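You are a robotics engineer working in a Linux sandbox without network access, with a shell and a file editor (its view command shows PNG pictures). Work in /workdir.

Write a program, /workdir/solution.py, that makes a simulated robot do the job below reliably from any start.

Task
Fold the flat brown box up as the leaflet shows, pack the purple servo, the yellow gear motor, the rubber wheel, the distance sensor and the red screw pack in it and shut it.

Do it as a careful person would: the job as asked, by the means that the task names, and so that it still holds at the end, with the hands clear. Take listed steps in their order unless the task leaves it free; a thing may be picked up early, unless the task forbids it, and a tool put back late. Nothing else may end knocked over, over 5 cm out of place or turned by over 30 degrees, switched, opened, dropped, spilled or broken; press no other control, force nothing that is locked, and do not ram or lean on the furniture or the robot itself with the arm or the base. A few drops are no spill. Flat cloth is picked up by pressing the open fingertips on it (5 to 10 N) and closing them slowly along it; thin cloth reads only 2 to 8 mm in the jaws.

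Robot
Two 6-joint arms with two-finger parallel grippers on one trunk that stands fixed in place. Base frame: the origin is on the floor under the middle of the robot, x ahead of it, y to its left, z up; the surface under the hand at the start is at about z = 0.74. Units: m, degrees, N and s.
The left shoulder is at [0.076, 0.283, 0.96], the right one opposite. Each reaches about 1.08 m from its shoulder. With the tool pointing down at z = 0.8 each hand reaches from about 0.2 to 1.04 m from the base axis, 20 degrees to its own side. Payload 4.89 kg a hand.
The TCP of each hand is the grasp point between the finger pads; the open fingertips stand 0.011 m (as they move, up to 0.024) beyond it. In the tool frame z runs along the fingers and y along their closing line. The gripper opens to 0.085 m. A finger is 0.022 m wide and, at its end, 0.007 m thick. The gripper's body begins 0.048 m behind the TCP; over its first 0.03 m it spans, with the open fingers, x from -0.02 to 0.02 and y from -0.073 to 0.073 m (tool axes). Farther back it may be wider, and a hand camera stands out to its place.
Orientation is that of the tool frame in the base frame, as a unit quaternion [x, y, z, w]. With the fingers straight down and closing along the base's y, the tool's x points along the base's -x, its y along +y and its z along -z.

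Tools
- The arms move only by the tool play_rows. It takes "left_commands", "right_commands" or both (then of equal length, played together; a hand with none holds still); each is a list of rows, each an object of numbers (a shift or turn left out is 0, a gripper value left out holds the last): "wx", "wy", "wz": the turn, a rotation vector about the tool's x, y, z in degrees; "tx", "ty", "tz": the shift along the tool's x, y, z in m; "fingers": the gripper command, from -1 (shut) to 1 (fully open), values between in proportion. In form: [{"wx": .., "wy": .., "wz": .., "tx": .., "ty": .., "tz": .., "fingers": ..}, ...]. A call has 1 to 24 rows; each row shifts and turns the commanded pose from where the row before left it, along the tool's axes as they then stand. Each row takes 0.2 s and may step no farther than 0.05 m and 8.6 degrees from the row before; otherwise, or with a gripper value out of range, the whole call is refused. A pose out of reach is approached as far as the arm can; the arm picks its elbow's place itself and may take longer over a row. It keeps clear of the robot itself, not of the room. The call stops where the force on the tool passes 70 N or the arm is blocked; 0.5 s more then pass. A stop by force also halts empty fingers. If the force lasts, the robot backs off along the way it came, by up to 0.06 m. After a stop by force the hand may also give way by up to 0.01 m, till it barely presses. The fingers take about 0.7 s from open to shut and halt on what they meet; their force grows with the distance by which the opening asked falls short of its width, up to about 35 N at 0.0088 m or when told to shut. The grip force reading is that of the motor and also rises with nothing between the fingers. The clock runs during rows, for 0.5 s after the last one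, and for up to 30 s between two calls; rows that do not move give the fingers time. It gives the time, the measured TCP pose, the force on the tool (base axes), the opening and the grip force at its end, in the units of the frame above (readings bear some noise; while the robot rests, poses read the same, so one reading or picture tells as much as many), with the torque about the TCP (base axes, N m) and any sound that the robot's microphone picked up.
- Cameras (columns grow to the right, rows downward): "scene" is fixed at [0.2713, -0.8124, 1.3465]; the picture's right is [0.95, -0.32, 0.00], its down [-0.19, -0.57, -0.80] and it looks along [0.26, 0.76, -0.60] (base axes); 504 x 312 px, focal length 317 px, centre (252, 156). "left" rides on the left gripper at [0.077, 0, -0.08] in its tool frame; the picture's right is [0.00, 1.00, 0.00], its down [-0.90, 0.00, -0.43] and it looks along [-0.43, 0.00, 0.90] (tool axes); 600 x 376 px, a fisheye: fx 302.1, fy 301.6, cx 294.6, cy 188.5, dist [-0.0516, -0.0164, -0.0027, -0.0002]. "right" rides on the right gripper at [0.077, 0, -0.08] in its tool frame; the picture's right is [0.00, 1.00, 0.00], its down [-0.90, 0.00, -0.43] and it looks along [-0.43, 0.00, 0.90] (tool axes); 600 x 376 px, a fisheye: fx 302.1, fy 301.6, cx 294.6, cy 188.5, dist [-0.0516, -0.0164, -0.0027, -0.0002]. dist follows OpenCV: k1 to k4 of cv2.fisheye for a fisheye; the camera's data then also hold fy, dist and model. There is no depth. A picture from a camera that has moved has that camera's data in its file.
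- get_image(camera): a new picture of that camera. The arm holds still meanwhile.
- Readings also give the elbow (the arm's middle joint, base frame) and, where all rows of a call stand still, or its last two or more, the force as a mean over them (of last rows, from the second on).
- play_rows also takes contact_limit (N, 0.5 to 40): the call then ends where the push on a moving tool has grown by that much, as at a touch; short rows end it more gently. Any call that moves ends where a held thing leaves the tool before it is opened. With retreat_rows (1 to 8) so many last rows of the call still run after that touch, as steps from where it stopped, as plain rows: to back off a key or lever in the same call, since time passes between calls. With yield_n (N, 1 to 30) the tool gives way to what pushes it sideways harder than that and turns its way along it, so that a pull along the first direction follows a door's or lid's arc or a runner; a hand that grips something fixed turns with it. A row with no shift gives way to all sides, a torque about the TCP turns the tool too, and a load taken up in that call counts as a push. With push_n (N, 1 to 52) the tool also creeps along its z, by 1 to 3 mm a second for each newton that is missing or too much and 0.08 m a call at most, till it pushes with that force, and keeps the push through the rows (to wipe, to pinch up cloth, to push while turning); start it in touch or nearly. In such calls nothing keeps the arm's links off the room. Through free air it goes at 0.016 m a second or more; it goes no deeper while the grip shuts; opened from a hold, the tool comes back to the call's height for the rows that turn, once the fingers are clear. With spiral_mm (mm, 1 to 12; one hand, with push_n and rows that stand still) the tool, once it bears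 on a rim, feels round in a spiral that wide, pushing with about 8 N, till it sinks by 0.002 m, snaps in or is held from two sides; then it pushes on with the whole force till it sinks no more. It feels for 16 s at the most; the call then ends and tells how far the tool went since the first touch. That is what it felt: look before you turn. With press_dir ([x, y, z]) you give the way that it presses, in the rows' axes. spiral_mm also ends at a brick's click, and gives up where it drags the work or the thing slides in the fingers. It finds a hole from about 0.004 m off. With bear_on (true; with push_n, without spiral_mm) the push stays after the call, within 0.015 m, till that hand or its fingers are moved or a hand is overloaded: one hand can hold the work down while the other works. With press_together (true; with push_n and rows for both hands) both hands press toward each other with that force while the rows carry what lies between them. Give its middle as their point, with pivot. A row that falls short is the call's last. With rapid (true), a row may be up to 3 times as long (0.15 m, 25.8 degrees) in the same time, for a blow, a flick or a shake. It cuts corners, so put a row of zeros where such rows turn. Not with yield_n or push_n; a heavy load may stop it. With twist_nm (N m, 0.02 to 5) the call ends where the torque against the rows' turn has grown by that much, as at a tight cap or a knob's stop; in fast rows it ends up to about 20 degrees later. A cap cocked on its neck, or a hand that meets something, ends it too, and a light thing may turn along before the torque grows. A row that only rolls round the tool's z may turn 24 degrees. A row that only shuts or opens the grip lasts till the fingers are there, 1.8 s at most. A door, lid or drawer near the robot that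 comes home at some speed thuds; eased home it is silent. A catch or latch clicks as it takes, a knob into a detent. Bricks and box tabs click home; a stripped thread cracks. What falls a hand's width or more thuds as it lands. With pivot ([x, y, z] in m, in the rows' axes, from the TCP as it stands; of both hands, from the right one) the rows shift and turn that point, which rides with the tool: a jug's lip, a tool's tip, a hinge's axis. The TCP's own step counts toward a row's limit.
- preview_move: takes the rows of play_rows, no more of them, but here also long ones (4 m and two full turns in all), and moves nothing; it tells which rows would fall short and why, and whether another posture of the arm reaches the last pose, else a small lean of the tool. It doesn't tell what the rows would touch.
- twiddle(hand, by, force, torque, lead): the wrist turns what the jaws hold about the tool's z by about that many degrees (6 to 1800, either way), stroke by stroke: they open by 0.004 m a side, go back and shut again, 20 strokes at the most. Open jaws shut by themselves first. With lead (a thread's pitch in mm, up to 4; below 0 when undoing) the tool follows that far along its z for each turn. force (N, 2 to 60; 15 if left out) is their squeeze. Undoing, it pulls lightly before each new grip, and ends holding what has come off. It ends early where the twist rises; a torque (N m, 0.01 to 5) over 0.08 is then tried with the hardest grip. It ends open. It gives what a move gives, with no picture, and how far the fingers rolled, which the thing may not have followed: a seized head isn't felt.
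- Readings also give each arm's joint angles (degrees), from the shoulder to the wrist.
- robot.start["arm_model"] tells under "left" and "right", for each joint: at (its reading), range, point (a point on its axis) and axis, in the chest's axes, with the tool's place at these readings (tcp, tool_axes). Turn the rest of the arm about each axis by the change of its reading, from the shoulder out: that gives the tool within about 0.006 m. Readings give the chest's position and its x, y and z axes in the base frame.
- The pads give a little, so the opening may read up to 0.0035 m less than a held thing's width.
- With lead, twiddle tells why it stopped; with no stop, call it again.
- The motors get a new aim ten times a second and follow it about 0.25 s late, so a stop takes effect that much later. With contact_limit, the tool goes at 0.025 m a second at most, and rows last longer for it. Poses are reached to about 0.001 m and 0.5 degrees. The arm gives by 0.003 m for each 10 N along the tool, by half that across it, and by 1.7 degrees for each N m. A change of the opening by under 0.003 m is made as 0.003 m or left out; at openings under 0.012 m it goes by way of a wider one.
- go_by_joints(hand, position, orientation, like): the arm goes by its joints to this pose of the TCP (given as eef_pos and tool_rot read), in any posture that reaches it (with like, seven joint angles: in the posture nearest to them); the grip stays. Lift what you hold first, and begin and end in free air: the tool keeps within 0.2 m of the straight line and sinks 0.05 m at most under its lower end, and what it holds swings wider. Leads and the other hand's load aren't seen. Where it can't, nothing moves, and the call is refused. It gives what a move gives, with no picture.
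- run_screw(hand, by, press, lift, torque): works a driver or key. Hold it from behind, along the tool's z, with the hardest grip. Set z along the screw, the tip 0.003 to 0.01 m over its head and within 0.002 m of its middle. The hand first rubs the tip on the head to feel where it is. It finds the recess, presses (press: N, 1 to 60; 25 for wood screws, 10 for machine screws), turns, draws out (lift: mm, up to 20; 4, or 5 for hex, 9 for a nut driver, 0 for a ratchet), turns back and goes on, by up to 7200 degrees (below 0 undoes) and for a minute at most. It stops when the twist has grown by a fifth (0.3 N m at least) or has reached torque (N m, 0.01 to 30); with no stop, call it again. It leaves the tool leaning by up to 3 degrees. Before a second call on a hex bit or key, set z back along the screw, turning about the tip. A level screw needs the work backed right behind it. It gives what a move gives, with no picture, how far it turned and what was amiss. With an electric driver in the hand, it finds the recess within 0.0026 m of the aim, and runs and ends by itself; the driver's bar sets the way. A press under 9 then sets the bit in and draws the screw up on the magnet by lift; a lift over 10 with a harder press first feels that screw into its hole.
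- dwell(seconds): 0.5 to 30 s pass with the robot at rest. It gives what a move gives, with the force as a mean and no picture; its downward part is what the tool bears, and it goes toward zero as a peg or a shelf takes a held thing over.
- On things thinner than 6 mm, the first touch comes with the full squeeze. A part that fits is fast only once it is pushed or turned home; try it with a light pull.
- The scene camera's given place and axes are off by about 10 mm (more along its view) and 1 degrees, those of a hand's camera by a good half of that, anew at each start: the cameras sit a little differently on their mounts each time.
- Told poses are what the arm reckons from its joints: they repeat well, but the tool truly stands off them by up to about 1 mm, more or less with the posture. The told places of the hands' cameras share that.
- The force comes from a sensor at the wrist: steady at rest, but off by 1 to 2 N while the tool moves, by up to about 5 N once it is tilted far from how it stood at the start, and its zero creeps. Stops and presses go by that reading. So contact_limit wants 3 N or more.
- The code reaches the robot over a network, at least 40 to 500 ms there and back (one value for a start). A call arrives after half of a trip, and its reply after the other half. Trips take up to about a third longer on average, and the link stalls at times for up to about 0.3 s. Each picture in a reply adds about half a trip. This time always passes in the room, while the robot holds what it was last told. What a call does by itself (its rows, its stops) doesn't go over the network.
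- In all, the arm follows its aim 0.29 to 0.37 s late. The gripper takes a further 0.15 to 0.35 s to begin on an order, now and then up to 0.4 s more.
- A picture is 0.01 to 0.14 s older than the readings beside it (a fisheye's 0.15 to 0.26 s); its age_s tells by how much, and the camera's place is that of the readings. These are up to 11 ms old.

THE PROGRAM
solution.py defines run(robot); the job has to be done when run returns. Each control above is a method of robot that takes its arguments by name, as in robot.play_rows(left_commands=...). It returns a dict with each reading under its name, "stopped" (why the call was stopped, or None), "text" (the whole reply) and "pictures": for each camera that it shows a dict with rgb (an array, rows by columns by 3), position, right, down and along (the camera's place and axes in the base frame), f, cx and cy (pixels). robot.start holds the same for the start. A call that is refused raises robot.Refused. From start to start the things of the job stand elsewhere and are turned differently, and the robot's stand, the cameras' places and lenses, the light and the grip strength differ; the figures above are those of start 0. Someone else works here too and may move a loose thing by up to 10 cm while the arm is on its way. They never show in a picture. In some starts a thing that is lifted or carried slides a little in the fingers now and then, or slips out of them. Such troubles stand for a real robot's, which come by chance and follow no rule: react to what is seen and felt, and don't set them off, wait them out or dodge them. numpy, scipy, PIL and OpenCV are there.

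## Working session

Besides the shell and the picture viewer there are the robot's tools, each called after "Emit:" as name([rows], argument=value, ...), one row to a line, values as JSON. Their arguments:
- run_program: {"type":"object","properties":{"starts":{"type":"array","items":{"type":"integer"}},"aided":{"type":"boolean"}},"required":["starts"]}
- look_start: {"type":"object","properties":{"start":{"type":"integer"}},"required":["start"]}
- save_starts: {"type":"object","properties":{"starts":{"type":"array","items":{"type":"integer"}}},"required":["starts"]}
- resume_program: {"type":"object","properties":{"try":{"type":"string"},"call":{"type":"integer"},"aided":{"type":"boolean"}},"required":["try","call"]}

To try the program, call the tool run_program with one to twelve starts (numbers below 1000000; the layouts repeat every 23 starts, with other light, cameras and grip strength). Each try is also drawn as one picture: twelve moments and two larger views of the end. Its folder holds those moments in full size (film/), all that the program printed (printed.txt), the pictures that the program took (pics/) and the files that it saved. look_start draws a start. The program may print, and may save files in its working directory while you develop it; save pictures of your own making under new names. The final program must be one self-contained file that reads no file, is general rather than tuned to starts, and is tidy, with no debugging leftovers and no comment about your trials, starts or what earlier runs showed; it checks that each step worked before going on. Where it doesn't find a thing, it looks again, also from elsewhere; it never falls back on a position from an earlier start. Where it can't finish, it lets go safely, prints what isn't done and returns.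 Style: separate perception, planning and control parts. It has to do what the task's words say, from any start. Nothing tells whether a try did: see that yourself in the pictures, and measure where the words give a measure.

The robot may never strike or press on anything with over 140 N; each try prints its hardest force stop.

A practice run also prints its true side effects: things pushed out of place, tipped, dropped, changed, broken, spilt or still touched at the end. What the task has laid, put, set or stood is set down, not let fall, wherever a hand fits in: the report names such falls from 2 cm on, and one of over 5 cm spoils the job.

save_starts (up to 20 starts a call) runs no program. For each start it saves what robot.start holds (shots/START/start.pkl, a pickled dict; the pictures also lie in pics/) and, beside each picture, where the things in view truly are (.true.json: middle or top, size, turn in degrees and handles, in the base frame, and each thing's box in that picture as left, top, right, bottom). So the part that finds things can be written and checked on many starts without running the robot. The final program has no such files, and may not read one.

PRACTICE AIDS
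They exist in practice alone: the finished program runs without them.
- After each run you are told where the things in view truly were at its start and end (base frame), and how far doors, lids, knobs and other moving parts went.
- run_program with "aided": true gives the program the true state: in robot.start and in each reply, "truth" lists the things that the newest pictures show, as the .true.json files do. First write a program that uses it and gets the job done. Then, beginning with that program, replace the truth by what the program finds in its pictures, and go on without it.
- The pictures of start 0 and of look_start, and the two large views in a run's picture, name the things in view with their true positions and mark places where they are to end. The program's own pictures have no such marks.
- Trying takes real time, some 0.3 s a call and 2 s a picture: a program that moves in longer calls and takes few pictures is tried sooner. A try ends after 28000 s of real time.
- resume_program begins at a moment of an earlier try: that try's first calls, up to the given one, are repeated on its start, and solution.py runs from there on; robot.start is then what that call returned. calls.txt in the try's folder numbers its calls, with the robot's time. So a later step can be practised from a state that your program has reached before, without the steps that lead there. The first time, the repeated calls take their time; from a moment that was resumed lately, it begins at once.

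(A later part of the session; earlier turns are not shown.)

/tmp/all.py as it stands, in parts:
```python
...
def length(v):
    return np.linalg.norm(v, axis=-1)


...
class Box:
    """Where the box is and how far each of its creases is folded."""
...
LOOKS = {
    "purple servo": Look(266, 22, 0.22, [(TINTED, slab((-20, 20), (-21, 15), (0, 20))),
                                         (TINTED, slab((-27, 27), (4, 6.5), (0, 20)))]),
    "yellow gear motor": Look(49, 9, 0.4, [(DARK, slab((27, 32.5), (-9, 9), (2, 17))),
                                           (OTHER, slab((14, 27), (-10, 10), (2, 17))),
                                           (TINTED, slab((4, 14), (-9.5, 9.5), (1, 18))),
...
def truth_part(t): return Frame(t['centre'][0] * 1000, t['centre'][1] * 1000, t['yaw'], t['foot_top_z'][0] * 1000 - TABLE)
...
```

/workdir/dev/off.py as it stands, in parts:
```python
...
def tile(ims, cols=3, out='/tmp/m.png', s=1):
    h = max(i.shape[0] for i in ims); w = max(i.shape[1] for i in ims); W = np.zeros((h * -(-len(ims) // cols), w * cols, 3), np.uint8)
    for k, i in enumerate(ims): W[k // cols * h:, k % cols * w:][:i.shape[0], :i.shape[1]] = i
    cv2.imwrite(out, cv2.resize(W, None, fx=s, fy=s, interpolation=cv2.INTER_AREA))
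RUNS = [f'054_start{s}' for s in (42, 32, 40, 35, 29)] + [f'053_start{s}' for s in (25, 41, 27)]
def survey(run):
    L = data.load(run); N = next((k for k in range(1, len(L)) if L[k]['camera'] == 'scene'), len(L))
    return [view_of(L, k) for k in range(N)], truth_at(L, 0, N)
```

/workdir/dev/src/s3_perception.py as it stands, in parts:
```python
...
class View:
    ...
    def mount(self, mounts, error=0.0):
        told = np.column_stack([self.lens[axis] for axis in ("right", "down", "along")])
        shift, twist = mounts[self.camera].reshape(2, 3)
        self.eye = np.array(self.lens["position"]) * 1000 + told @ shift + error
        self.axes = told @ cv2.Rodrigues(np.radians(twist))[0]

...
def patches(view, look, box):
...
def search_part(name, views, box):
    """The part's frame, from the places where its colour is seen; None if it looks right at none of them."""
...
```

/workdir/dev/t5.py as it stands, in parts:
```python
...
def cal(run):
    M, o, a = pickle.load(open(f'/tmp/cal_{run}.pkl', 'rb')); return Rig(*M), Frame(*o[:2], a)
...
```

```bash
cd /workdir/dev && cat src/s5_planner.py src/s6_control.py
```

```text
# ------------------------------------------- planning: choices and free ways

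COMFORT = 25.0      # clearance beyond which more is of no use
PARK = {"left": Pose(np.array([400.0, 480.0, TABLE + 330]), attitude(180)),
        "right": Pose(np.array([400.0, -560.0, TABLE + 330]), attitude(180))}
EASY = 2.5          # the cost of a task that is not worth improving on
# Shifts of the box (a, b, turn), by what they cost.
SHIFTS = sorted((2 + math.hypot(a, b) / 50 + abs(angle) / 10, (a, b, angle)) for a, b, angle in itertools.product(
    (-50, -25, 0, 25, 50, 80), (-40, 0, 40, 80, 120, 160), (-30, -20, -10, 0, 10, 20)))


def strain(room):
    return np.where(room < 0, np.inf, 8 * np.maximum(1 - room / COMFORT, 0) ** 2)


def stacked(poses):
    return Pose(np.array([pose.p for pose in poses]), np.array([pose.R for pose in poses]))


def samples(stroke):
    """A few poses that stand for a stroke, with two on the way down to it and one above its end."""
    poses = [pose for leg in stroke.legs for pose in leg]
    kept = sorted({*np.linspace(0, len(poses) - 1, min(len(poses), 9)).round().astype(int),
                   *np.cumsum([len(leg) for leg in stroke.legs]) - 1})
    return stacked([raised(poses[0], HOVER), raised(poses[0], HOVER / 2), *(poses[k] for k in kept),
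                    raised(poses[-1], HOVER)])


class Planner:
    """Chooses the strokes that leave the arms most room, and finds the ways between them."""

    def __init__(self, arms, scene):
        self.arms = arms
        self.scene = scene

    def room(self, hand, poses, gap, walls, touching):
        """The arm's spheres and their least clearance at each pose; touching fingers are left out."""
        centres, room = self.arms[hand].body(*poses, gap)
        near = centres[..., -len(HAND_SPHERES):, :]
        table = np.where(FINGERS, 1e3, centres[..., 2] - TABLE - RADIUS).min(-1)
        card = (distance_to(walls, near) - HAND_SPHERES[:, 3] + 1e3 * touching * FINGERS[-len(HAND_SPHERES):]).min(-1)
        leaflet = (distance_to([self.scene.leaflet], centres) - RADIUS).min(-1) - 6
        return centres, np.minimum.reduce([room, 3 * table, 3 * card, leaflet])

    def rate(self, hand, strokes, frame, walls, touching=False, taking=None):
        """The cost of each stroke for a hand, and the arm's spheres along it."""
        p, R = stacked([samples(stroke) for stroke in strokes])
        centres, room = self.room(hand, Pose(frame.point(p), frame.R @ R), strokes[0].gap, walls, touching)
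        near = centres[..., -len(HAND_SPHERES):, :]
        parts = (distance_to(self.scene.part_blocks(taking), near) - HAND_SPHERES[:, 3]).min((-1, -2))
        crowding = 10 * np.maximum(1 - parts / 8, 0) ** 2
        return np.array([stroke.cost for stroke in strokes]) + strain(room.min(-1)) + crowding, centres

    def rate_alone(self, hand, *arguments):
        """The cost of each stroke for a hand while the other is parked."""
        costs, bodies = self.rate(hand, *arguments)
        parked = self.arms[other(hand)].body(*stacked([PARK[other(hand)]]), MAX_GAP)[0]
        return costs + strain(room_between(np.concatenate(bodies), parked).reshape(len(costs), -1).min(1))

    def pair(self, task, box):
        """The cost of the best way to do a task, the working hand, its stroke and the other hand's aid."""
        swept = [block for angles in task.sweep for block in box.folded(angles).blocks(task.touched)]
        untouched = [name for name in PANELS if name not in task.touched]
        spots = np.array([aid.legs[0][0].p for aid in task.aids])
        best = (np.inf, None, None, None)
        for hand in HANDS:
            costs, bodies = self.rate(hand, task.strokes, box.frame, box.blocks(untouched), touching=True)
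            if costs.min() >= best[0]:
                continue
            aid_costs, aid_bodies = self.rate(other(hand), task.aids, box.frame, box.blocks(), not task.sweep)
            aid_costs += strain(3 * (distance_to(swept, aid_bodies[:, 2]) - RADIUS).min(-1))
            for k in np.argsort(costs)[:16]:
                total = costs[k] + aid_costs
                if task.across is not None:
                    offset = np.abs((spots - task.strokes[k].legs[0][0].p) @ task.across)
                    total += np.where(offset > 40, np.inf, offset / 60)
                hopeful = np.argsort(total)[:np.sum(total < best[0])]
                for some in np.array_split(hopeful, len(hopeful) // 100 + 1):
                    if some.size and total[some[0]] < best[0]:
                        total[some] += strain(self.apart(bodies[k], aid_bodies[some]))
                        j = some[np.argmin(total[some])]
                        if total[j] < best[0]:
                            best = (total[j], hand, task.strokes[k], task.aids[j])
        return best

    @staticmethod
    def apart(worker, aids):
        """The clearance between a stroke and each aid: while the aid goes down, and while the stroke runs."""
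        waiting = room_between(worker[:1], np.concatenate(aids)).reshape(len(aids), -1)
        working = room_between(worker, np.concatenate(aids[:, 2:-1])).min(0).reshape(len(aids), -1)
        return np.minimum(waiting.min(1), working.min(1))

    def fits(self, box, now):
        """Whether the box would lie on the table, no nearer to the other things than is safe or than now."""
        def nearness(candidate):
            outline = np.concatenate([candidate.points(name, rim(name)) for name in PANELS])
            return np.array([min(distance_to(self.scene.part_blocks(), outline).min(), 30),
                             min(distance_to([self.scene.leaflet], outline).min(), 20)])

        feet = [(a, b, 0) for a in (-70, 70) for b in (80, -80)] + [(a, -270, 0) for a in (-50, 50)]
        return self.scene.on_table(box.frame.point(feet)).all() and (nearness(box) >= nearness(now) - 1).all()

    def relocation(self, task, cost):
        """The hand, stroke and shift that drag the box to where the task is roomy, if that is worth it."""
        box, best = self.scene.box, None
        walls = [name for name in ("front wall", "far side", "near side") if box.angles[name] > 65][:1]
        for size, shift in SHIFTS if walls else []:
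            if size + EASY >= cost:
                break
            stages = [Box(box.frame.moved(*(s * np.array(shift))), box.angles) for s in (1, 0.7, 0.35)]
            if all(self.fits(stage, box) for stage in stages):
                there = size + max(self.pair(task, stages[0])[0], EASY)
                strokes = drags(walls[0], box.angles[walls[0]], shift)
                for hand in HANDS if there < cost else []:
                    costs = there + self.rate_alone(hand, strokes, box.frame, [])
                    if costs.min() < cost:
                        cost, best = costs.min(), (hand, strokes[np.argmin(costs)], shift)
        return best

    def close_views(self):
        """For each hand, low poses round the blank that turn its camera different ways."""
        views = []
        for hand, camera in itertools.product(HANDS, (90, 180, 270)):
            strokes = [Stroke(abs(b - middle) / 50 + abs(a) / 30 + abs(turned) / 15,
                              [[Pose(np.array([a, b, 170.0]), attitude(camera + turned))]], 0.0)
                       for middle in [-80 - 90 * sin(camera)] for a in (-40, 0, 40, 80)
                       for b in range(-250, 101, 50) for turned in (0, 30, -30)]
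            costs = self.rate_alone(hand, strokes, self.scene.box.frame, [])
            if costs.min() < np.inf:
                views.append({**PARK, hand: self.scene.box.frame.pose(strokes[np.argmin(costs)].legs[0][0])})
        return views

    def transfer(self, name, box):
        """The cost of the best way to pack a part, the hand, its grasp, and the part's place in the box frame."""
        strokes, (a, b, angle) = grasps(name), PARTS[name].slot
        walls, best = box.blocks(), (np.inf, None, None, None)
        for hand in HANDS:
            taking = self.rate_alone(hand, strokes, self.scene.parts[name], walls, False, name)
            for flip in range(0, 360, 30 if PARTS[name].size[0] == PARTS[name].size[1] else 180):
                fitting = [abs((turn(Z, flip) @ stroke.legs[0][0].R[:, 1]) @ Y) > 0.99 for stroke in strokes]
                narrow = [stroke._replace(gap=PARTS[name].width + 8) for stroke in strokes]
                placing = self.rate_alone(hand, narrow, box.frame.moved(a, b, angle + flip, CARD), walls, True, name)
                total = np.where(fitting, taking + placing, np.inf)
                if total.min() < best[0]:
                    best = (total.min(), hand, strokes[np.argmin(total)], (a, b, angle + flip, CARD))
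        return best

    def route(self, hand, start, end, gap, partner):
        """The lowest roomy way over to a pose, and its least clearance."""
        walls = self.scene.box.blocks() if self.scene.box else []
        ways = []
        for height in (0, 190, 260, 340):
            first, last = raised(start, TABLE + height), raised(end, TABLE + height)
            across = self.arms[hand].between(first, last)
            upright = [Pose(p, low.R) for low, high in ((start, first), (end, last)) for p in np.linspace(low.p, high.p, 5)]
            centres, room = self.room(hand, stacked(upright + across), gap, walls, False)
            room = np.minimum(room, room_between(centres, partner)[:, 0])
            ways.append((round(room.min() - min(room[0] - 3, 0)), [first, *across, end]))
            if ways[-1][0] >= COMFORT / 2:
                break
        return max(ways, key=lambda way: way[0])

    def arrange(self, poses, gaps, targets):
        """Moves, hand by hand, to the targets; a hand that is in the other's way goes aside first."""
        orders = []
        for count, first in itertools.product(range(3), HANDS):
            aside = [(hand, PARK[hand]) for hand in (other(first), first)[:count]]
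            now, moves, least = dict(poses), [], np.inf
            for hand, target in aside + [(hand, targets[hand]) for hand in (first, other(first)) if hand in targets]:
                partner = self.arms[other(hand)].body(*stacked([now[other(hand)]]), gaps[other(hand)])[0]
                room, way = self.route(hand, now[hand], target, gaps[hand], partner)
                now[hand], least = target, min(least, room)
                moves.append((hand, way))
            if least >= COMFORT / 2:
                return moves
            orders.append((least, moves))
        least, moves = max(orders, key=lambda order: order[0])
        if least < 0:
            raise Trouble("the arms find no free way")
        return moves


# ------------------------------------------------------------------- control

GIVE = 0.42         # how far a fingertip lags behind its aim, for each newton against it


def tip_pose(reading, hand):
    R = Rotation.from_quat(reading[hand + "_tool_rot"]).as_matrix()
    return Pose(np.array(reading[hand + "_eef_pos"]) * 1000 + TIP * R[:, 2], R)


def rows_between(start, end, step):
    a, b = (pose.p - TIP * pose.R[:, 2] for pose in (start, end))
    twist = Rotation.from_matrix(start.R.T @ end.R).as_rotvec()
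    count = math.ceil(max(length(b - a) / step, math.degrees(length(twist)) / 8.0) - 0.02)
    rows, R = [], start.R
    for _ in range(count):
        values = [*(R.T @ (b - a) / count / 1000), *np.degrees(twist / count)]
        rows.append({key: float(v) for key, v in zip(("tx", "ty", "tz", "wx", "wy", "wz"), values)})
        R = R @ cv2.Rodrigues(twist / count)[0]
    return rows


def jaw_command(gap):
    return float(np.clip(2 * gap / MAX_GAP - 1, -1, 1))


class Hands:
    """Moves the hands by rows. It keeps each hand's aim, and its trail since it was last in free air."""

    def __init__(self, robot):
        self.robot = robot
        self.reading = robot.start
        self.aim = {hand: self.pose(hand) for hand in HANDS}
        self.trail = {hand: [] for hand in HANDS}

    def pose(self, hand):
        return tip_pose(self.reading, hand)

    def force(self, hand):
        return np.array(self.reading[hand + "_force"])

    def gap(self, hand):
        return max(self.reading[hand + "_finger_gap"] * 1000, 0.0)

    def play(self, hand, rows, **options):
        """Tells whether all rows ran."""
        for first in range(0, len(rows), 24):
            try:
                self.reading = self.robot.play_rows(**{hand + "_commands": rows[first:first + 24]}, **options)
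            except self.robot.Refused as refusal:
                raise Trouble(f"the {hand} arm refused a move: {refusal}") from None
            if self.reading["stopped"]:
                return False
        return True

    def follow(self, hand, poses, step, limit=None, gap=None):
        """Passes through the poses, by at most a step in each row; tells whether it got to the last."""
        rows = [row for a, b in itertools.pairwise([self.aim[hand], *poses]) for row in rows_between(a, b, step)]
        if gap is not None and abs(gap - self.gap(hand)) > 2:
            rows += [{} for _ in range(3 - len(rows))]
            for row, opening in zip(rows, np.linspace(self.gap(hand), gap, len(rows) + 1)[1:]):
                row["fingers"] = jaw_command(opening)
        done = not rows or self.play(hand, rows + [{}], **({"contact_limit": limit} if limit else {}))
        self.aim[hand] = poses[-1] if done and poses else self.pose(hand)
        return done

    def travel(self, hand, poses, step=40.0):
        """Moves through free air."""
        done = self.follow(hand, poses, step)
        self.aim[hand], self.trail[hand] = self.pose(hand), []
        if not done or length(self.aim[hand].p - poses[-1].p) > 8:
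            raise Trouble(f"the {hand} hand did not arrive")

    def trace(self, hand, poses, step=8.0, limit=35):
        """Moves in touch with the work."""
        self.trail[hand] += [self.aim[hand], *poses]
        if not self.follow(hand, poses, step, limit) or length(self.pose(hand).p - poses[-1].p) > 20:
            raise Trouble(f"the {hand} hand is blocked")

    def squeeze_along(self, hand, pose, gap):
        """Moves while the jaws close. Card that gives way between them ends a call, so it goes on after that."""
        self.trail[hand] += [self.aim[hand], pose]
        for _ in range(3):
            self.follow(hand, [pose], 6.0, 40, gap)
            if length(self.pose(hand).p - pose.p) < 6:
                return
        raise Trouble(f"the {hand} hand is blocked")

    def descend(self, hand, pose):
        """Comes down to a pose, feeling its way over the last part."""
        above = raised(pose, max(pose.p[2] + 12, TABLE + 62))
        self.trail[hand] += [self.aim[hand], above]
        if not self.follow(hand, [above], 30.0):
            raise Trouble(f"the {hand} hand is blocked")
        self.trace(hand, [pose], limit=8)

    def shift(self, hand, by, step, limit=None):
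        return self.follow(hand, [Pose(self.aim[hand].p + by, self.aim[hand].R)], step, limit)

    def rise(self, hand, height=HOVER):
        """Lifts the hand off its work."""
        if self.force(hand)[2] > 12:
            self.shift(hand, 25 * Z, 12.0)
            self.aim[hand] = self.pose(hand)
        self.travel(hand, [raised(self.aim[hand], TABLE + height)], 25.0)

    def back_out(self, hand):
        """Goes back along the trail, from its first pose that is near the hand."""
        if self.trail[hand]:
            apart = length(stacked(self.trail[hand]).p - self.pose(hand).p)
            here = np.argmax(apart < apart.min() + 5)
            self.aim[hand] = Pose(self.pose(hand).p - GIVE * self.force(hand), self.pose(hand).R)
            self.follow(hand, self.trail[hand][:here][::-1], 12.0, 40)
            self.aim[hand] = self.pose(hand)
        self.rise(hand)

    def set_gap(self, hand, gap):
        """Opens or shuts the jaws; tells the opening that they come to."""
        self.play(hand, [{"fingers": jaw_command(gap)}])
        return self.gap(hand)

    def bear_down(self, hand, force):
        """Presses straight down and keeps that push while the other hand works."""
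        def press(rows):
            self.play(hand, rows, push_n=force, press_dir=(self.pose(hand).R.T @ -Z).tolist(), bear_on=True)

        before = self.force(hand)
        press([{}] * 10)
        p, R = self.pose(hand)
        # The arm bends sideways as it presses; unrelieved, that would drag the card along.
        press(rows_between(Pose(p, R), Pose(p + GIVE * (self.force(hand) - before) * (X + Y), R), 3.0) + [{}] * 2)
        self.aim[hand] = self.pose(hand)
        if self.force(hand)[2] < 0.6 * force:
            raise Trouble(f"the {hand} hand finds nothing to hold down")

    def nudge(self, hand, by, step):
        self.trace(hand, [Pose(self.aim[hand].p + by, self.aim[hand].R)], step, None)

    def skim(self, hand):
        """Feels for the table and stays just over it; a fingertip that is pressed on it would judder along."""
        before = self.force(hand)[2]
        self.nudge(hand, (TABLE - 1.5 - self.aim[hand].p[2]) * Z, 0.5)
        level = self.pose(hand).p[2] if self.force(hand)[2] - before > 1.5 else TABLE
        self.nudge(hand, (level + 0.5 - self.aim[hand].p[2]) * Z, 2.0)

    def lever(self, hand, arc):
        """Presses against a free edge and carries it along an arc; tells whether it still bears on it."""
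        inward = unit((arc[-1].p - arc[0].p) * (X + Y))
        before = self.force(hand)
        self.nudge(hand, (arc[0].p - self.aim[hand].p) * (X + Y), 2.0)
        missing = np.clip(PRELOAD - GIVE * (before - self.force(hand)) @ inward, -3, 4)
        self.trace(hand, [Pose(p + missing * inward, R) for p, R in [self.aim[hand], *arc[1:]]], 20.0, None)
        return length(self.force(hand) - before) > 2
```

```bash
cd /workdir/dev && cat src/s7_job.py; cat stub.py trace.py mk2.sh off.py t12.py t13.py
```

```text
# ------------------------------------------------------------------- the job

TRIES = 4
HOLD_FORCE = 45
LOCKED_WALL = 12.0  # most that the front wall measures across once its tabs are home


class Job:
    """The steps of the job, each tried again until it is seen to have worked."""

    def __init__(self, robot):
        chest = np.array(robot.start["chest position"]) * 1000
        arms = {hand: Arm(robot.start["arm_model"][hand], chest, side) for hand, side in zip(HANDS, (1, -1))}
        self.scene = Scene()
        self.eyes = Eyes(robot, arms, self.scene)
        self.planner = Planner(arms, self.scene)
        self.hands = Hands(robot)

    # Moves that all steps share

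    def go(self, targets, step=40.0):
        poses = {hand: self.hands.aim[hand] for hand in HANDS}
        gaps = {hand: self.hands.gap(hand) for hand in HANDS}
        for hand, way in self.planner.arrange(poses, gaps, targets):
            self.hands.travel(hand, way, step)

    def legs(self, stroke):
        return [[self.scene.box.frame.pose(pose) for pose in leg] for leg in stroke.legs]

    def ready(self, strokes):
        """Brings each hand over its stroke, the others aside; tells whether the box is still where it was."""
        before = self.scene.box.frame
        self.go({**PARK, **{hand: raised(self.legs(stroke)[0][0], TABLE + HOVER) for hand, stroke in strokes.items()}})
        for hand, stroke in strokes.items():
            if abs(self.hands.gap(hand) - stroke.gap) > 2:
                self.hands.set_gap(hand, stroke.gap)
        self.eyes.watch_box()
        return before.apart(self.scene.box.frame, 200) < 12

    def let_go(self):
        """Frees both hands from whatever they are doing, the working one before the one that holds."""
        for hand in sorted(HANDS, key=lambda hand: self.hands.force(hand)[2]):
            if self.hands.trail[hand] and 3 < self.hands.gap(hand) < 70:
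                self.hands.set_gap(hand, self.hands.gap(hand) + 15)
            self.hands.back_out(hand)

    def persist(self, step):
        """Runs a step until it reports success, looking afresh after any trouble."""
        reason = "it did not hold"
        for attempt in range(TRIES):
            try:
                if step(attempt):
                    return
            except Trouble as trouble:
                reason = str(trouble)
                self.let_go()
                self.look_round()
        raise Trouble(reason)

    # Finding things

    def look_from(self, poses):
        """Takes pictures from those of the poses that a hand can get to."""
        views = []
        for targets in poses:
            try:
                self.go(targets)
            except Trouble:
                continue
            views += self.eyes.views(targets)
        return views

    def survey(self):
        for hand in HANDS:
            self.hands.travel(hand, [raised(self.hands.aim[hand], TABLE + 330)])
            self.hands.set_gap(hand, 0)
        views = self.eyes.views(["scene"])
        for poses in overviews():
            views += self.look_from(poses)
            if self.eyes.find_blank(views) and self.eyes.find_leaflet(views):
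                break
        if self.scene.box is None:
            raise Trouble("the flat box is not to be seen")
        views += self.look_from(self.planner.close_views())
        self.eyes.calibrate(views)
        self.eyes.find_table(views)
        self.eyes.find_parts(views)

    def look_round(self, names=PARTS):
        """Looks for the box and the parts anew, from high up and then from elsewhere."""
        views = self.eyes.views(["scene"])
        for poses in overviews():
            views += self.look_from(poses)
            self.eyes.find_box(views)
            if self.eyes.find_parts(views) >= set(names):
                break

    # Folding

    def plan(self, task):
        """Brings the hands to a task, after dragging the box elsewhere if it is cramped where it is."""
        for _ in range(TRIES):
            cost, hand, stroke, aid = self.planner.pair(task, self.scene.box)
            drag = self.planner.relocation(task, cost)
            if drag:
                self.drag(*drag)
            elif hand is None:
                raise Trouble("the arms have no room for it")
            elif self.ready({hand: stroke, other(hand): aid}):
                return hand, stroke, aid
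        raise Trouble("the box does not stay in place")

    def drag(self, hand, stroke, shift):
        if self.ready({hand: stroke}):
            (entry,), way = self.legs(stroke)
            self.hands.descend(hand, entry)
            if self.hands.set_gap(hand, 0) < 1:
                raise Trouble("the wall is not in the jaws")
            self.hands.trace(hand, way, limit=15)
            self.scene.box = Box(self.scene.box.frame.moved(*shift), self.scene.box.angles)
            self.hands.set_gap(hand, stroke.gap)
            self.hands.rise(hand)
            self.eyes.watch_box()

    def fold(self, make_task, work):
        """One hand holds the card down while the other works; a retry folds a little farther."""
        def step(attempt):
            task = make_task(5 * attempt)
            hand, stroke, aid = self.plan(task)
            self.hands.descend(other(hand), self.legs(aid)[0][0])
            self.hands.bear_down(other(hand), HOLD_FORCE)
            self.hands.descend(hand, self.legs(stroke)[0][0])
            work(hand, self.legs(stroke), task)
            self.hands.rise(hand)
            self.hands.rise(other(hand))
            return self.check(task)

        self.persist(step)

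    def check(self, task):
        self.eyes.watch_box({name: usual for name, (_, usual) in task.outcome.items()})
        return all(self.scene.box.angles[name] >= least for name, (least, _) in task.outcome.items())

    def push(self, hand, legs, _task):
        for leg in legs[1:]:
            self.hands.trace(hand, leg, 10.0, None)

    def lift_edge(self, hand, entry, arc):
        """An edge that slips off the fingertip stays a little raised, so the next pass gets under it."""
        for _ in range(TRIES):
            self.hands.trace(hand, entry, limit=8)
            self.hands.skim(hand)
            if self.hands.lever(hand, arc):
                return
            self.hands.travel(hand, [raised(entry[0], arc[-1].p[2])], 20.0)
        raise Trouble("the edge slips off the fingertip")

    def crease(self, hand, legs, task):
        entry, arc = legs[:2]
        if all(self.scene.box.angles[name] < 25 for name in task.outcome):
            self.lift_edge(hand, entry, arc)
        else:
            self.hands.trace(hand, entry[:1] + arc[1:])
        self.push(hand, legs[1:], task)

    def lock(self, hand, legs, _task):
        for pose, (_, _, gap, _) in zip(legs[1], STRADDLE[1:]):
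            self.hands.squeeze_along(hand, pose, gap)
        across = self.hands.set_gap(hand, 0)
        self.hands.set_gap(hand, 30)
        if not 6 < across < LOCKED_WALL:
            raise Trouble("the inner wall did not go home")
        self.scene.box = self.scene.box.folded({name: 90.0 for name in PANELS if name.endswith(
            ("side", "front ear", "front wall", "wall top", "inner wall"))})

    def fold_sides(self):
        def side(name):
            return lambda more: crease_task(name, 53.5, 42, 172 + more, (76, 82), (0, 25, -25, 55, -55))

        for name in sorted(("far side", "near side"), key=lambda n: self.planner.pair(side(n)(0), self.scene.box)[0]):
            self.fold(side(name), self.crease)

    def fold_ears(self, end, over, outcome):
        for name in (f"far {end} ear", f"near {end} ear"):
            self.fold(lambda more: ear_task(name, self.scene.box, over + more, outcome), self.push)

    def turn_ears_in(self):
        self.fold_ears("front", 145, (55, 75))
        self.fold_ears("back", 110, (30, 52))

    def fold_front(self):
        self.fold(lambda _: curl_task(), self.crease)
        self.fold(lambda more: crease_task("front wall", 55, 41, 92 + more, (35, 48), clear=42), self.crease)
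        self.fold(lambda _: lock_task(), self.lock)

    def fold_back(self):
        """The back ears must stand square, or they block the back wall; the side walls can bear that only now."""
        self.fold_ears("back", 172, (82, 88))
        for name in ("far wing", "near wing"):
            self.fold(lambda more: crease_task(name, 43.5, 33, 176 + more, (84, 91), (0, 20, 40)), self.crease)
        self.fold(lambda more: crease_task("flap", 45.3, 34, 102 + more, (40, 51)), self.crease)
        self.fold(lambda _: lid_task(), self.push)
        self.fold(lambda _: back_wall_task(), self.push)

    # Packing

    def pick(self, name):
        """Takes a part; tells the hand, the grasp and where in the box the part is to go."""
        for _ in range(TRIES):
            if name not in self.scene.parts:
                raise Trouble(f"the {name} is not to be seen")
            frame = self.scene.parts[name]
            _, hand, grasp, slot = self.planner.transfer(name, self.scene.box)
            if hand is None:
                raise Trouble(f"no hand has room to take the {name}")
            self.go({**PARK, hand: raised(frame.pose(grasp.legs[0][0]), TABLE + HOVER)})
            self.hands.set_gap(hand, grasp.gap)
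            self.eyes.watch_part(name, hand)
            if name in self.scene.parts and frame.apart(self.scene.parts[name], 30) < 15:
                self.hands.descend(hand, self.scene.parts[name].pose(grasp.legs[0][0]))
                if self.hands.set_gap(hand, 0) < 8:
                    raise Trouble(f"the {name} is not in the jaws")
                del self.scene.parts[name]
                return hand, grasp, slot
        raise Trouble(f"the {name} does not stay in place")

    def place(self, name, hand, grasp, slot):
        width = self.hands.gap(hand)
        self.hands.rise(hand, CARRY)
        frame = self.scene.box.frame.moved(*slot)
        target = frame.pose(grasp.legs[0][0])
        self.go({hand: raised(target, TABLE + CARRY)}, 25.0)
        if self.hands.gap(hand) < width / 2:
            raise Trouble(f"the {name} slipped out")
        self.hands.trail[hand] = [self.hands.aim[hand], target]
        if self.hands.follow(hand, [raised(target, target.p[2] + 5)], 4.0, 6):
            self.hands.shift(hand, -6.5 * Z, 1.2, 5)
        self.hands.set_gap(hand, self.hands.gap(hand) + 9)
        self.scene.parts[name] = frame
        self.hands.rise(hand)
        self.eyes.watch_part(name, hand)

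    def pack(self, name):
        def step(_):
            if not self.scene.is_packed(name):
                self.place(name, *self.pick(name))
            return self.scene.is_packed(name)

        self.persist(step)

    # Shutting

    def shut(self):
        def step(_):
            task = shut_task()
            hand, stroke, aid = self.plan(task)
            for mover, legs in ((other(hand), self.legs(aid)), (hand, self.legs(stroke))):
                self.hands.descend(mover, legs[0][0])
                self.hands.trace(mover, legs[1], limit=25)
            self.hands.trace(other(hand), self.legs(aid)[2])
            self.eyes.watch_box({"back wall": 90, "lid": 59})
            self.hands.trace(hand, self.legs(stroke)[1][-1:])
            for tuck, lower in zip(self.legs(aid)[3:], self.legs(stroke)[2:]):
                self.hands.trace(other(hand), tuck, 5.0, 25)
                self.hands.trace(hand, lower, 3.0, 25)
            self.hands.shift(hand, 15 * Z, 4.0)
            for mover in HANDS:
                self.hands.rise(mover, 2 * HOVER)
            self.scene.box = self.scene.box.folded({"flap": 90.0})
            return self.check(task)

        self.persist(step)

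    def run(self):
        steps = [("find the things", self.survey), ("fold the sides", self.fold_sides),
                 ("turn the ears in", self.turn_ears_in), ("lock the front wall", self.fold_front),
                 ("fold the wings, the flap and the back wall", self.fold_back),
                 *((f"pack the {name}", functools.partial(self.pack, name)) for name in PARTS),
                 ("shut the lid", self.shut)]
        for done, (_, step) in enumerate(steps):
            try:
                step()
            except Trouble as trouble:
                print(f"Not done, as {trouble}: " + "; ".join(label for label, _ in steps[done:]))
                break
        else:
            print("The box is folded, packed and shut.")
        try:
            self.let_go()
            self.go(PARK)
        except Trouble as trouble:
            print(f"The hands are not parked, as {trouble}.")


def run(robot):
    Job(robot).run()
# dev: truth-fed eyes
def short(n):
    n = n[15:].replace('left', 'far').replace('right', 'near').replace('lid wing', 'wing').replace('lid flap', 'flap')
    return n
def leaflet_block(F):
    return Block(F.point([0, -96.5 + 67.4, 132.5]), F.R @ turn(X, 63), np.array([210, 148.5, 2.]))
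def truth_frame(T):
    P, Q = [], []
    for n, t in T.items():
        if n == 'flat brown box': P.append((0, 0)); Q.append(t['centre'][:2])
        if short(n) in ('far side', 'near side', 'front wall', 'back wall'): P.append(PANELS[short(n)].hinge); Q.append(t['pivot'][:2])
    if 'flat brown box' not in T: return None
    yaw = T['flat brown box']['yaw']; P = np.array(P, float); Q = np.array(Q) * 1000
    f = lambda x: np.r_[(P @ turn(Z, x[2])[:2, :2].T + x[:2] - Q).ravel(), wrap(x[2] + 180 - yaw)]
    x = least_squares(f, [*Q[0], yaw - 180]).x
    return Frame(x[0], x[1], wrap(x[2]))
def truth_angles(T):
    A = {short(n): t['now'] for n, t in T.items() if n.startswith('flat') and 'now' in t}
    f, l, F = T.get('flat brown box lid flap'), T.get('flat brown box lid'), truth_frame(T)
    if f and F and f.get('seen', 0) > (l or {}).get('seen', -1):
        w = T.get('flat brown box back wall'); fresh = w and w.get('seen', 0) >= f.get('seen', 0) - 3
        def res(x):
            B = Box(F).folded({'back wall': x[0], 'lid': x[1]})
            return np.r_[B.points('flap', [0, -302.7, 1.5])[0] - np.array(f['pivot']) * 1000, (1 if fresh else .01) * (x[0] - A.get('back wall', 0))]
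        A['back wall'], A['lid'] = least_squares(res, [A.get('back wall', 0), 30]).x
    return A
def truth_part(t): return Frame(t['centre'][0] * 1000, t['centre'][1] * 1000, t['yaw'], t['foot_top_z'][0] * 1000 - TABLE)
class TruthEyes:
    def __init__(s, robot, arms, scene): s.robot = robot; s.scene = scene; s.T = {}
    def views(s, cams):
        for c in cams:
            r = s.robot.get_image(camera=c); s.T.update({t['name']: t for t in r['truth']})
        return []
    def find_box(s, v=None):
        s.scene.box = Box(truth_frame(s.T), {**(s.scene.box.angles if s.scene.box else dict.fromkeys(PANELS, 0.)), **truth_angles(s.T)}); return True
    find_blank = find_box
    def find_leaflet(s, v):
        t = s.T.get('box leaflet')
        if t: s.scene.leaflet = leaflet_block(truth_part(t))
        return bool(t)
    def calibrate(s, v): pass
    def find_table(s, v):
        from scipy.spatial import Delaunay
        b = s.scene.box; P = [b.points(n, rim(n))[:, :2] for n in PANELS] + [np.array([t['centre'][:2]]) * 1000 for n, t in s.T.items() if n in PARTS or n == 'box leaflet']
        D = Delaunay(np.concatenate(P)); s.scene.on_table = lambda p: D.find_simplex(p[:, :2]) >= 0
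    def find_parts(s, v):
        s.scene.parts.update({n: truth_part(s.T[n]) for n in PARTS if n in s.T}); return set(s.scene.parts)
    def watch_box(s, expected=None):
        s.views(('scene', 'left', 'right')); s.find_box()
    def watch_part(s, name, hand):
        s.views((hand,)); s.scene.parts[name] = truth_part(s.T[name])
# dev: recording and logging
import pickle, time, traceback
np.set_printoptions(suppress=True, linewidth=200, precision=1)
def f0(v): return ','.join(f'{u:.0f}' for u in v)
def f1(v): return ','.join(f'{u:.1f}' for u in v)
def ab(n): return ''.join(w[0] for w in n.split())
class Recorder:
    def __init__(s, robot): s.r = robot; s.start = {'arm_model': ARM_MODEL, **robot.start}; s.Refused = robot.Refused; s.n = 0; s.log = []; s.label = ''; s.T = {}; s.t = 0; s.job = None
    def play_rows(s, **kw):
        s.n += 1; r = s.r.play_rows(**kw); s.t = r['t']
        h = 'left' if 'left_commands' in kw else 'right'; b = s.job.scene.box
        F = b.frame if b else Frame(0, 0, 0); x = [l[:260] for l in r['text'].split('\n') if not l.startswith(('t:', 'left', 'right', 'chest', 'stops so', 'truth'))]
        line = f"  {s.n} {h[0]} {len(kw[h + '_commands'])}r{'P' if 'push_n' in kw else ''} {f1(F.local(tip_pose(r, h).p))} F {f0(np.array(r[h + '_force']) @ F.R)} g{r[h + '_finger_gap'] * 1000:.1f} {' '.join(x)}"
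        s.lines.append(line)
        if r["stopped"]: print(line[:60], r["stopped"][:70])
        return r
    def get_image(s, camera):
        s.n += 1; r = s.r.get_image(camera=camera); [t.update(seen=s.n) for t in r.get('truth', [])]; s.T.update({t['name']: t for t in r.get('truth', [])})
        s.log.append(dict(n=s.n, camera=camera, label=s.label, reply={**r, 'pictures': {c: {k: v for k, v in p.items() if k != 'rgb'} for c, p in r['pictures'].items()}}))
        return r
    def note(s, text, loud=True):
        s.lines.append(text)
        if loud: print(text)
def wrap_method(cls, name, after):
    old = getattr(cls, name)
    def new(self, *a, **k):
        r = old(self, *a, **k); after(self, r, *a, **k); return r
    setattr(cls, name, new)
def instrument(R):
    def plan(job, r, task):
        R.label = ab(list(task.outcome)[-1]); h, st, aid = r; e = aid.legs[0][0]
        R.note(f" plan {R.label} {h[0]} at {f0(st.legs[0][0].p)} z{f1(st.legs[0][0].R[:, 2])} aid {f0(e.p[:2])} z{f1(e.R[:, 2])}", False)
    wrap_method(Job, 'plan', plan)
    def check(job, ok, task):
        b = job.scene.box; A = truth_angles(R.T); F = truth_frame(R.T)
        e = f" e{f1([*F.local(b.frame.origin)[:2], wrap(b.frame.angle - F.angle)])}" if F and Eyes is not TruthEyes else ''
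        R.note(f"#{R.n} {R.t:.0f}s {'' if ok else 'BAD '}" + ' '.join(f"{ab(n)}={b.angles[n]:.0f}" + (f"/{A[n]:.0f}" if n in A and e else '') for n in task.outcome) + e + ('' if e else f" @{f0(b.frame.origin[:2])},{b.frame.angle:.1f}"))
    wrap_method(Job, 'check', check)
    wrap_method(Job, 'drag', lambda job, r, hand, st, shift: R.note(f"#{R.n} drag {hand} {shift}"))
    def place(job, r, name, hand, grasp, slot):
        F = truth_frame(R.T) or job.scene.box.frame; t = R.T.get(name)
        R.note(f"#{R.n} {R.t:.0f}s {name.split()[-1]} {hand[0]} " + (f"off {f0(F.local(np.array(t['centre']) * 1000)[:2] - slot[:2])} z{t['foot_top_z'][0] * 1000 - TABLE:.0f} yaw {wrap(t['yaw'] - F.angle - slot[2]):.0f} tilt {t['tilt']}" if t else ''))
    wrap_method(Job, 'place', place)
    wrap_method(Hands, 'lever', lambda H, ok, *a: ok or R.note(f'#{R.n} slip'))
    old = Trouble.__init__
    Trouble.__init__ = lambda s, *a: (old(s, *a), R.note(f"#{R.n} TROUBLE {a[0]}"))[0]
def traced(robot, main):
    R = Recorder(robot); R.lines = []; instrument(R); R.job = job = Job(R); t0 = time.time()
    try: main(job, R)
    except Exception: print(traceback.format_exc()[-900:])
    finally:
        print(f'calls {R.n} sim {R.t:.0f}s real {time.time() - t0:.0f}s cpu {time.process_time():.0f}s')
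        open('log.txt', 'w').write('\n'.join(R.lines)); pickle.dump(R.log, open('rec.pkl', 'wb'))
def init_truth(job, R):
    e = TruthEyes(R, None, job.scene); e.T.update(PRIOR); R.T.update(PRIOR); e.views(('scene', 'left', 'right')); e.find_box(); e.find_leaflet(0); e.find_table(0); e.find_parts(0)
    if Eyes is TruthEyes: job.eyes = e
def show(job, R, h, tag='', keys=None, cam='scene'):
    R.get_image(camera=cam); A = truth_angles(R.T); F = job.scene.box.frame
    print(tag, f1(F.local(job.hands.pose(h).p)), 'F', f0(job.hands.force(h) @ F.R), f"g{job.hands.gap(h):.1f}/{job.hands.reading[h + '_grasp_force']:.0f}N", *[f'{ab(n)}={v:.0f}' for n, v in A.items() if not keys or ab(n) in keys.split()])
# usage: mk2.sh main.py   (dev build with recorder)
cd /workdir/dev; touch src/s3_perception.py; cat src/s1*.py src/s2*.py src/s3*.py src/s4*.py src/s5*.py src/s6*.py src/s7*.py model0.py stub.py prior_t.py trace.py $1 > ../solution.py; python3 -m py_compile ../solution.py
import glob, pickle, time, sys
_src = ''.join(open(f).read() for f in sorted(glob.glob('/workdir/dev/src/s*.py'))) + open('/workdir/dev/model0.py').read() + open('/workdir/dev/stub.py').read()
open('/tmp/all.py', 'w').write(_src); exec(compile(_src, '/tmp/all.py', 'exec'))
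import data
np.set_printoptions(suppress=True, linewidth=200, precision=2)
ARMS = {h: Arm(ARM_MODEL[h], np.array([0, 0, 960.]), s) for h, s in zip(HANDS, (1, -1))}
CAM_R = np.array([[0, 1, 0], [-0.9027, 0, -0.4303], [-0.4303, 0, 0.9027]]).T
def tool_of(pic):
    R = np.column_stack([pic[k] for k in ('right', 'down', 'along')]) @ CAM_R.T
    return Pose(pic['position'] * 1000 - R @ [77, 0, -80 - TIP], R)
def poses_at(L, k):
    if 'poses' in L[k]: return L[k]['poses'], L[k]['gaps']
    P = dict(PARK); n = L[k]['n']
    for l in L[max(k - 2, 0):k + 3]:
        if abs(l['n'] - n) <= 2 and l['camera'] != 'scene': P[l['camera']] = tool_of(l['reply']['pictures'][l['camera']])
    return P, dict.fromkeys(HANDS, 0.)
def view_of(L, k, rig=TOLD_RIG):
    P, G = poses_at(L, k); c = L[k]['camera']
    C = [ARMS[h].body(*P[h], G[h])[0] for h in HANDS]; keep = np.concatenate([np.r_[np.zeros(len(RADIUS) - len(HAND_SPHERES), bool), HAND_SPHERES[:, 2] < 100] | (h != c) for h in HANDS])
    return View(data.picture(L[k]), c, rig, np.concatenate(C)[keep], np.tile(RADIUS, 2)[keep] + np.where(np.repeat(HANDS, len(RADIUS)) == c, 2, 10)[keep])
def truth_at(L, k0, k1):
    T = {}
    for l in L[k0:k1]: T.update({t['name']: t for t in l['reply']['truth']})
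    return T
def err(F, G): return np.array([*G.local(F.origin)[:2], wrap(F.angle - G.angle)])
def draw(v, box=None, ev=False):
    im = np.uint8(np.clip(v.rgb * 200, 0, 255))[:, :, ::-1].copy()
    if ev: im[v.evidence > 0] = im[v.evidence > 0] // 2 + (0, 100, 0); im[v.evidence < 0] = im[v.evidence < 0] // 2 + (100, 0, 0); im[~v.clear] //= 3
    for n in PANELS if box else []:
        cv2.polylines(im, [np.int32(16 * v.project(box.points(n, rim(n))))], True, (0, 0, 255), 1, cv2.LINE_AA, 4)
    return im
def tile(ims, cols=3, out='/tmp/m.png', s=1):
    h = max(i.shape[0] for i in ims); w = max(i.shape[1] for i in ims); W = np.zeros((h * -(-len(ims) // cols), w * cols, 3), np.uint8)
    for k, i in enumerate(ims): W[k // cols * h:, k % cols * w:][:i.shape[0], :i.shape[1]] = i
    cv2.imwrite(out, cv2.resize(W, None, fx=s, fy=s, interpolation=cv2.INTER_AREA))
RUNS = [f'054_start{s}' for s in (42, 32, 40, 35, 29)] + [f'053_start{s}' for s in (25, 41, 27)]

def survey(run):
    L = data.load(run); N = next((k for k in range(1, len(L)) if L[k]['camera'] == 'scene'), len(L))
    return [view_of(L, k) for k in range(N)], truth_at(L, 0, N)
from t5 import *
from t10 import singles
def perr(n, F, G):
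    e = err(F, G); e[2] = 0 if 'wheel' in n else (e[2] + 90) % 180 - 90 if n[0] in 'dr' else e[2]; return e
def rep(n, V, B, G):
    F = search_part(n, V, B); lg = sorted(search_part.log, key=lambda l: -l[0])
    return f"{n.split()[-1][:3]} " + (','.join(f'{x:.1f}' for x in perr(n, F, G)) if F else 'NONE') + ' q' + '/'.join(f'{l[0]:.2f}' for l in lg[:2])
if __name__ == '__main__':
  for run in [RUNS[int(i)] for i in sys.argv[1]]:
    V, T = survey(run); rig, F0 = cal(run); t0 = time.time()
    for v in V: v.mount(rig.mounts)
    print(run[-2:], ' | '.join(rep(n, V, Box(F0), truth_part(T[n])) for n in PARTS), f'{time.time() - t0:.1f}s')
    if run.startswith('054'):
        R = [rep(n, [v], Box(truth_frame(T) or F0), G) for k, v, n, G, T in singles(run)]
        print('   on', ' | '.join(R[::2])); print('   in', ' | '.join(R[1::2]))
from t5 import *
ims = []
for run in RUNS:
    V, T = survey(run); rig, F0 = cal(run)
    for v in V: v.mount(rig.mounts)
    n = 'rubber wheel'; search_part(n, V, Box(F0))
    for q, k, F in sorted(search_part.log, key=lambda l: -l[0])[:3]:
        if length(F.origin - truth_part(T[n]).origin) > 20 and q > .2:
            p = min((p for v in V for p in patches(v, LOOKS[n], Box(F0)) if length(p.place - F.origin) < 40), key=lambda p: p.doubt)
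            im = cv2.warpAffine(np.uint8(np.clip(p.view.rgb * 215, 0, 255))[:, :, ::-1], np.column_stack([np.eye(2), -p.corner]) * 1.5 * p.grain, (180, 180))
            cv2.putText(im, f'{q:.2f} {k} {p.grain:.1f}', (3, 15), 0, .5, (0, 255, 0)); ims.append(im)
tile(ims, 9)
```

```bash
cd /workdir/dev && export OMP_NUM_THREADS=1 && cat > t13.py <<'EOF'
from t5 import *
ims = []
for run in RUNS:
    V, T = survey(run); rig, F0 = cal(run)
    for v in V: v.mount(rig.mounts)
    n = 'rubber wheel'; search_part(n, V, Box(F0))
    for q, k, F in sorted(search_part.log, key=lambda l: -l[0])[:3]:
        if length(F.origin - truth_part(T[n]).origin) > 20 and q > .2:
            p = min((p for v in V for p in patches(v, LOOKS[n], Box(F0))), key=lambda p: length(p.place - F.origin))
            im = cv2.warpAffine(np.uint8(np.clip(p.view.rgb * 215, 0, 255))[:, :, ::-1], np.column_stack([np.eye(2), -p.corner]) * 1.5 * p.grain, (180, 180))
            cv2.putText(im, f'{q:.2f} {k} {p.grain:.1f} {length(p.place - F.origin):.0f}', (3, 15), 0, .5, (0, 255, 0)); ims.append(im)
tile(ims, 6)
EOF
timeout 550 python3 t13.py; cat t5.py t10.py t4.py data.py | head -120
```

```text
from off import *
def ab(n): return ''.join(w[0] for w in n.split()) + ('g' if n.endswith('wing') else '')
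def triples(L):
    return [k for k in range(1, len(L) - 2) if [l['camera'] for l in L[k:k + 3]] == ['scene', 'left', 'right'] and L[k + 2]['n'] - L[k]['n'] == 2]
def cal(run):
    M, o, a = pickle.load(open(f'/tmp/cal_{run}.pkl', 'rb')); return Rig(*M), Frame(*o[:2], a)
def steps(run, noexp=False):
    L = data.load(run); A0 = dict.fromkeys(PANELS, 0.); rng = np.random.default_rng(0); rig = cal(run)[0]; K = triples(L); S = []
    for k in K:
        T = truth_at(L, k, k + 3); S.append((truth_frame(T), truth_angles(T)))
    for i, k in enumerate(K):
        V = [view_of(L, j, rig) for j in range(k, k + 3)]; G, A = S[i]; A = {**A0, **A}
        if 'back wall' not in S[i][1] and A['lid'] > 25 and A['back wall'] < 10: A['back wall'] = 36
        ch = [n for n in A if abs(A[n] - A0[n]) > 8]
        if 'lid' in ch or 'back wall' in ch: ch = list({*ch, 'lid', 'back wall'})
        yield L[k]['n'], V, G, A, ch, ({} if noexp else {n: A[n] + rng.normal(0, 4) for n in ch if A[n] > 0}), T
        A0 = A
if __name__ == '__main__':
  for a in sys.argv[2:]:
    if '=' in a: TUNE[a.split('=')[0]] = float(a.split('=')[1])
  for run in [RUNS[int(i)] for i in sys.argv[1]]:
    rig, F0 = cal(run); B = Box(F0); print(run); E = []; t0 = time.time()
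    for n, V, G, A, ch, exp, T in steps(run, 'n' in sys.argv[2:]):
        if G and B.frame.apart(G, 100) > 25 and 'm' not in sys.argv[2:]: B = Box(G.moved(3, -3, 1), B.angles)
        if A['inner wall'] > 90:
            B = B.folded({k: 90. for k in PANELS if k.endswith(("side", "front ear", "front wall", "wall top", "inner wall"))})
            ch = [c for c in ch if 'back' in c or c in family('lid')]; exp = {k: v for k, v in exp.items() if k in ch}
        if A['back wall'] > 70 and A['lid'] < 70: B = B.folded({'back wall': 90, 'lid': 59}); ch = []; exp = {}
        if A['lid'] > 80: B = B.folded({'flap': 90})
        if 'j' in sys.argv: r = np.random.default_rng(n); B = Box(B.frame.moved(*(heading(r.uniform(0, 360)) * r.uniform(10, 100))[:2], r.uniform(-20, 20)), B.angles)
        f = track_box(B, V, rig, ch, exp); B = f.box
        if 'x' not in sys.argv[2:]: rig = f.rig
        if A['back wall'] < 50: pickle.dump(tuple(rig), open(f'/tmp/rig_{run}.pkl', 'wb'))
        bad = ' '.join(f'{ab(k)}={B.angles[k]:.0f}/{A[k]:.0f}' for k in ch if abs(B.angles[k] - A[k]) > 3.5)
        e = err(B.frame, G) if G else np.zeros(3); E.append(e)
        if (bad or np.abs(e * (1, 1, 2.5)).max() > 2.5) and 'q' not in sys.argv: print(n, ' '.join(f'{x:.1f}' for x in e), f.matched, bad)
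    print('mean', np.mean(E, 0), 'sd', np.std(E, 0), 'max', np.abs(E).max(0), f'{(time.time() - t0) / len(E):.1f}s')
from t5 import *
def singles(run):
    L = data.load(run); rig = Rig(*pickle.load(open(f'/tmp/rig_{run}.pkl', 'rb'))); K = triples(L); ks = [k for k in range(K[0], len(L)) if L[k]['camera'] != 'scene' and not any(0 <= k - j <= 2 for j in K) and k > K[-8] and not (L[k-1]['n'] == L[k]['n']-1 or L[min(k+1,len(L)-1)]['n'] == L[k]['n']+1)]
    for k in ks:
        v = view_of(L, k, rig); T = truth_at(L, k, k + 1); tip = tool_of(v.lens).p
        name = min((n for n in PARTS if n in T), key=lambda n: length(np.array(T[n]['centre'][:2]) * 1000 - tip[:2]))
        yield L[k]['n'], v, name, truth_part(T[name]), T
if __name__ == '__main__':
    ims = []
    for run in RUNS[:3]:
        for n, v, name, F, T in list(singles(run))[:10]:
            c = v.project(F.point(9 * Z)); im = np.uint8(np.clip(v.rgb * 215, 0, 255))[:, :, ::-1]
            ims.append(cv2.warpAffine(im, np.float32([[1.6, 0, 85 - 1.6 * c[0]], [0, 1.6, 85 - 1.6 * c[1]]]), (170, 170), flags=cv2.INTER_CUBIC))
    tile(ims, 10)
from off import *
for run in RUNS:
    V, T = survey(run); G = truth_frame(T); out = []; t0 = time.time()
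    for w, sl in ((1, .01), (1, .7), (.3, .7), (1, 1.5)):
        TUNE.update(w=w, slip=sl)
        f = fit_box(Box(G), V, TOLD_RIG, (30, 20, 12, 8, 5, 4, 3, 3), 50); out.append(err(f.box.frame, G))
        if (w, sl) == (1, .7): pickle.dump((tuple(f.rig), f.box.frame.origin, f.box.frame.angle), open(f'/tmp/cal_{run}.pkl', 'wb')); m = f.rig.mounts
    print(run, *out, f'{time.time() - t0:.1f}s'); print('    ', *m[1:])
import pickle, glob, cv2, numpy as np
def load(run):
    d = f'/workdir/runs/{run}'; L = pickle.load(open(d + '/rec.pkl', 'rb')); P = sorted(glob.glob(d + '/pics/*.png'), key=lambda f: (int(f.split('/')[-1].split('_')[0]), f))[3:]
    assert len(L) == len(P), (len(L), len(P))
    for l, p in zip(L, P): l['file'] = p
    return L
def picture(l): return {**l['reply']['pictures'][l['camera']], 'rgb': cv2.imread(l['file'])[:, :, ::-1].copy()}
if __name__ == '__main__':
    import sys; from mont import mont
    L = {l['n']: l for l in load(sys.argv[1])}
    mont([L[int(n)]['file'] for n in sys.argv[4:]], '/tmp/m.png', int(sys.argv[2]), float(sys.argv[3]))
```

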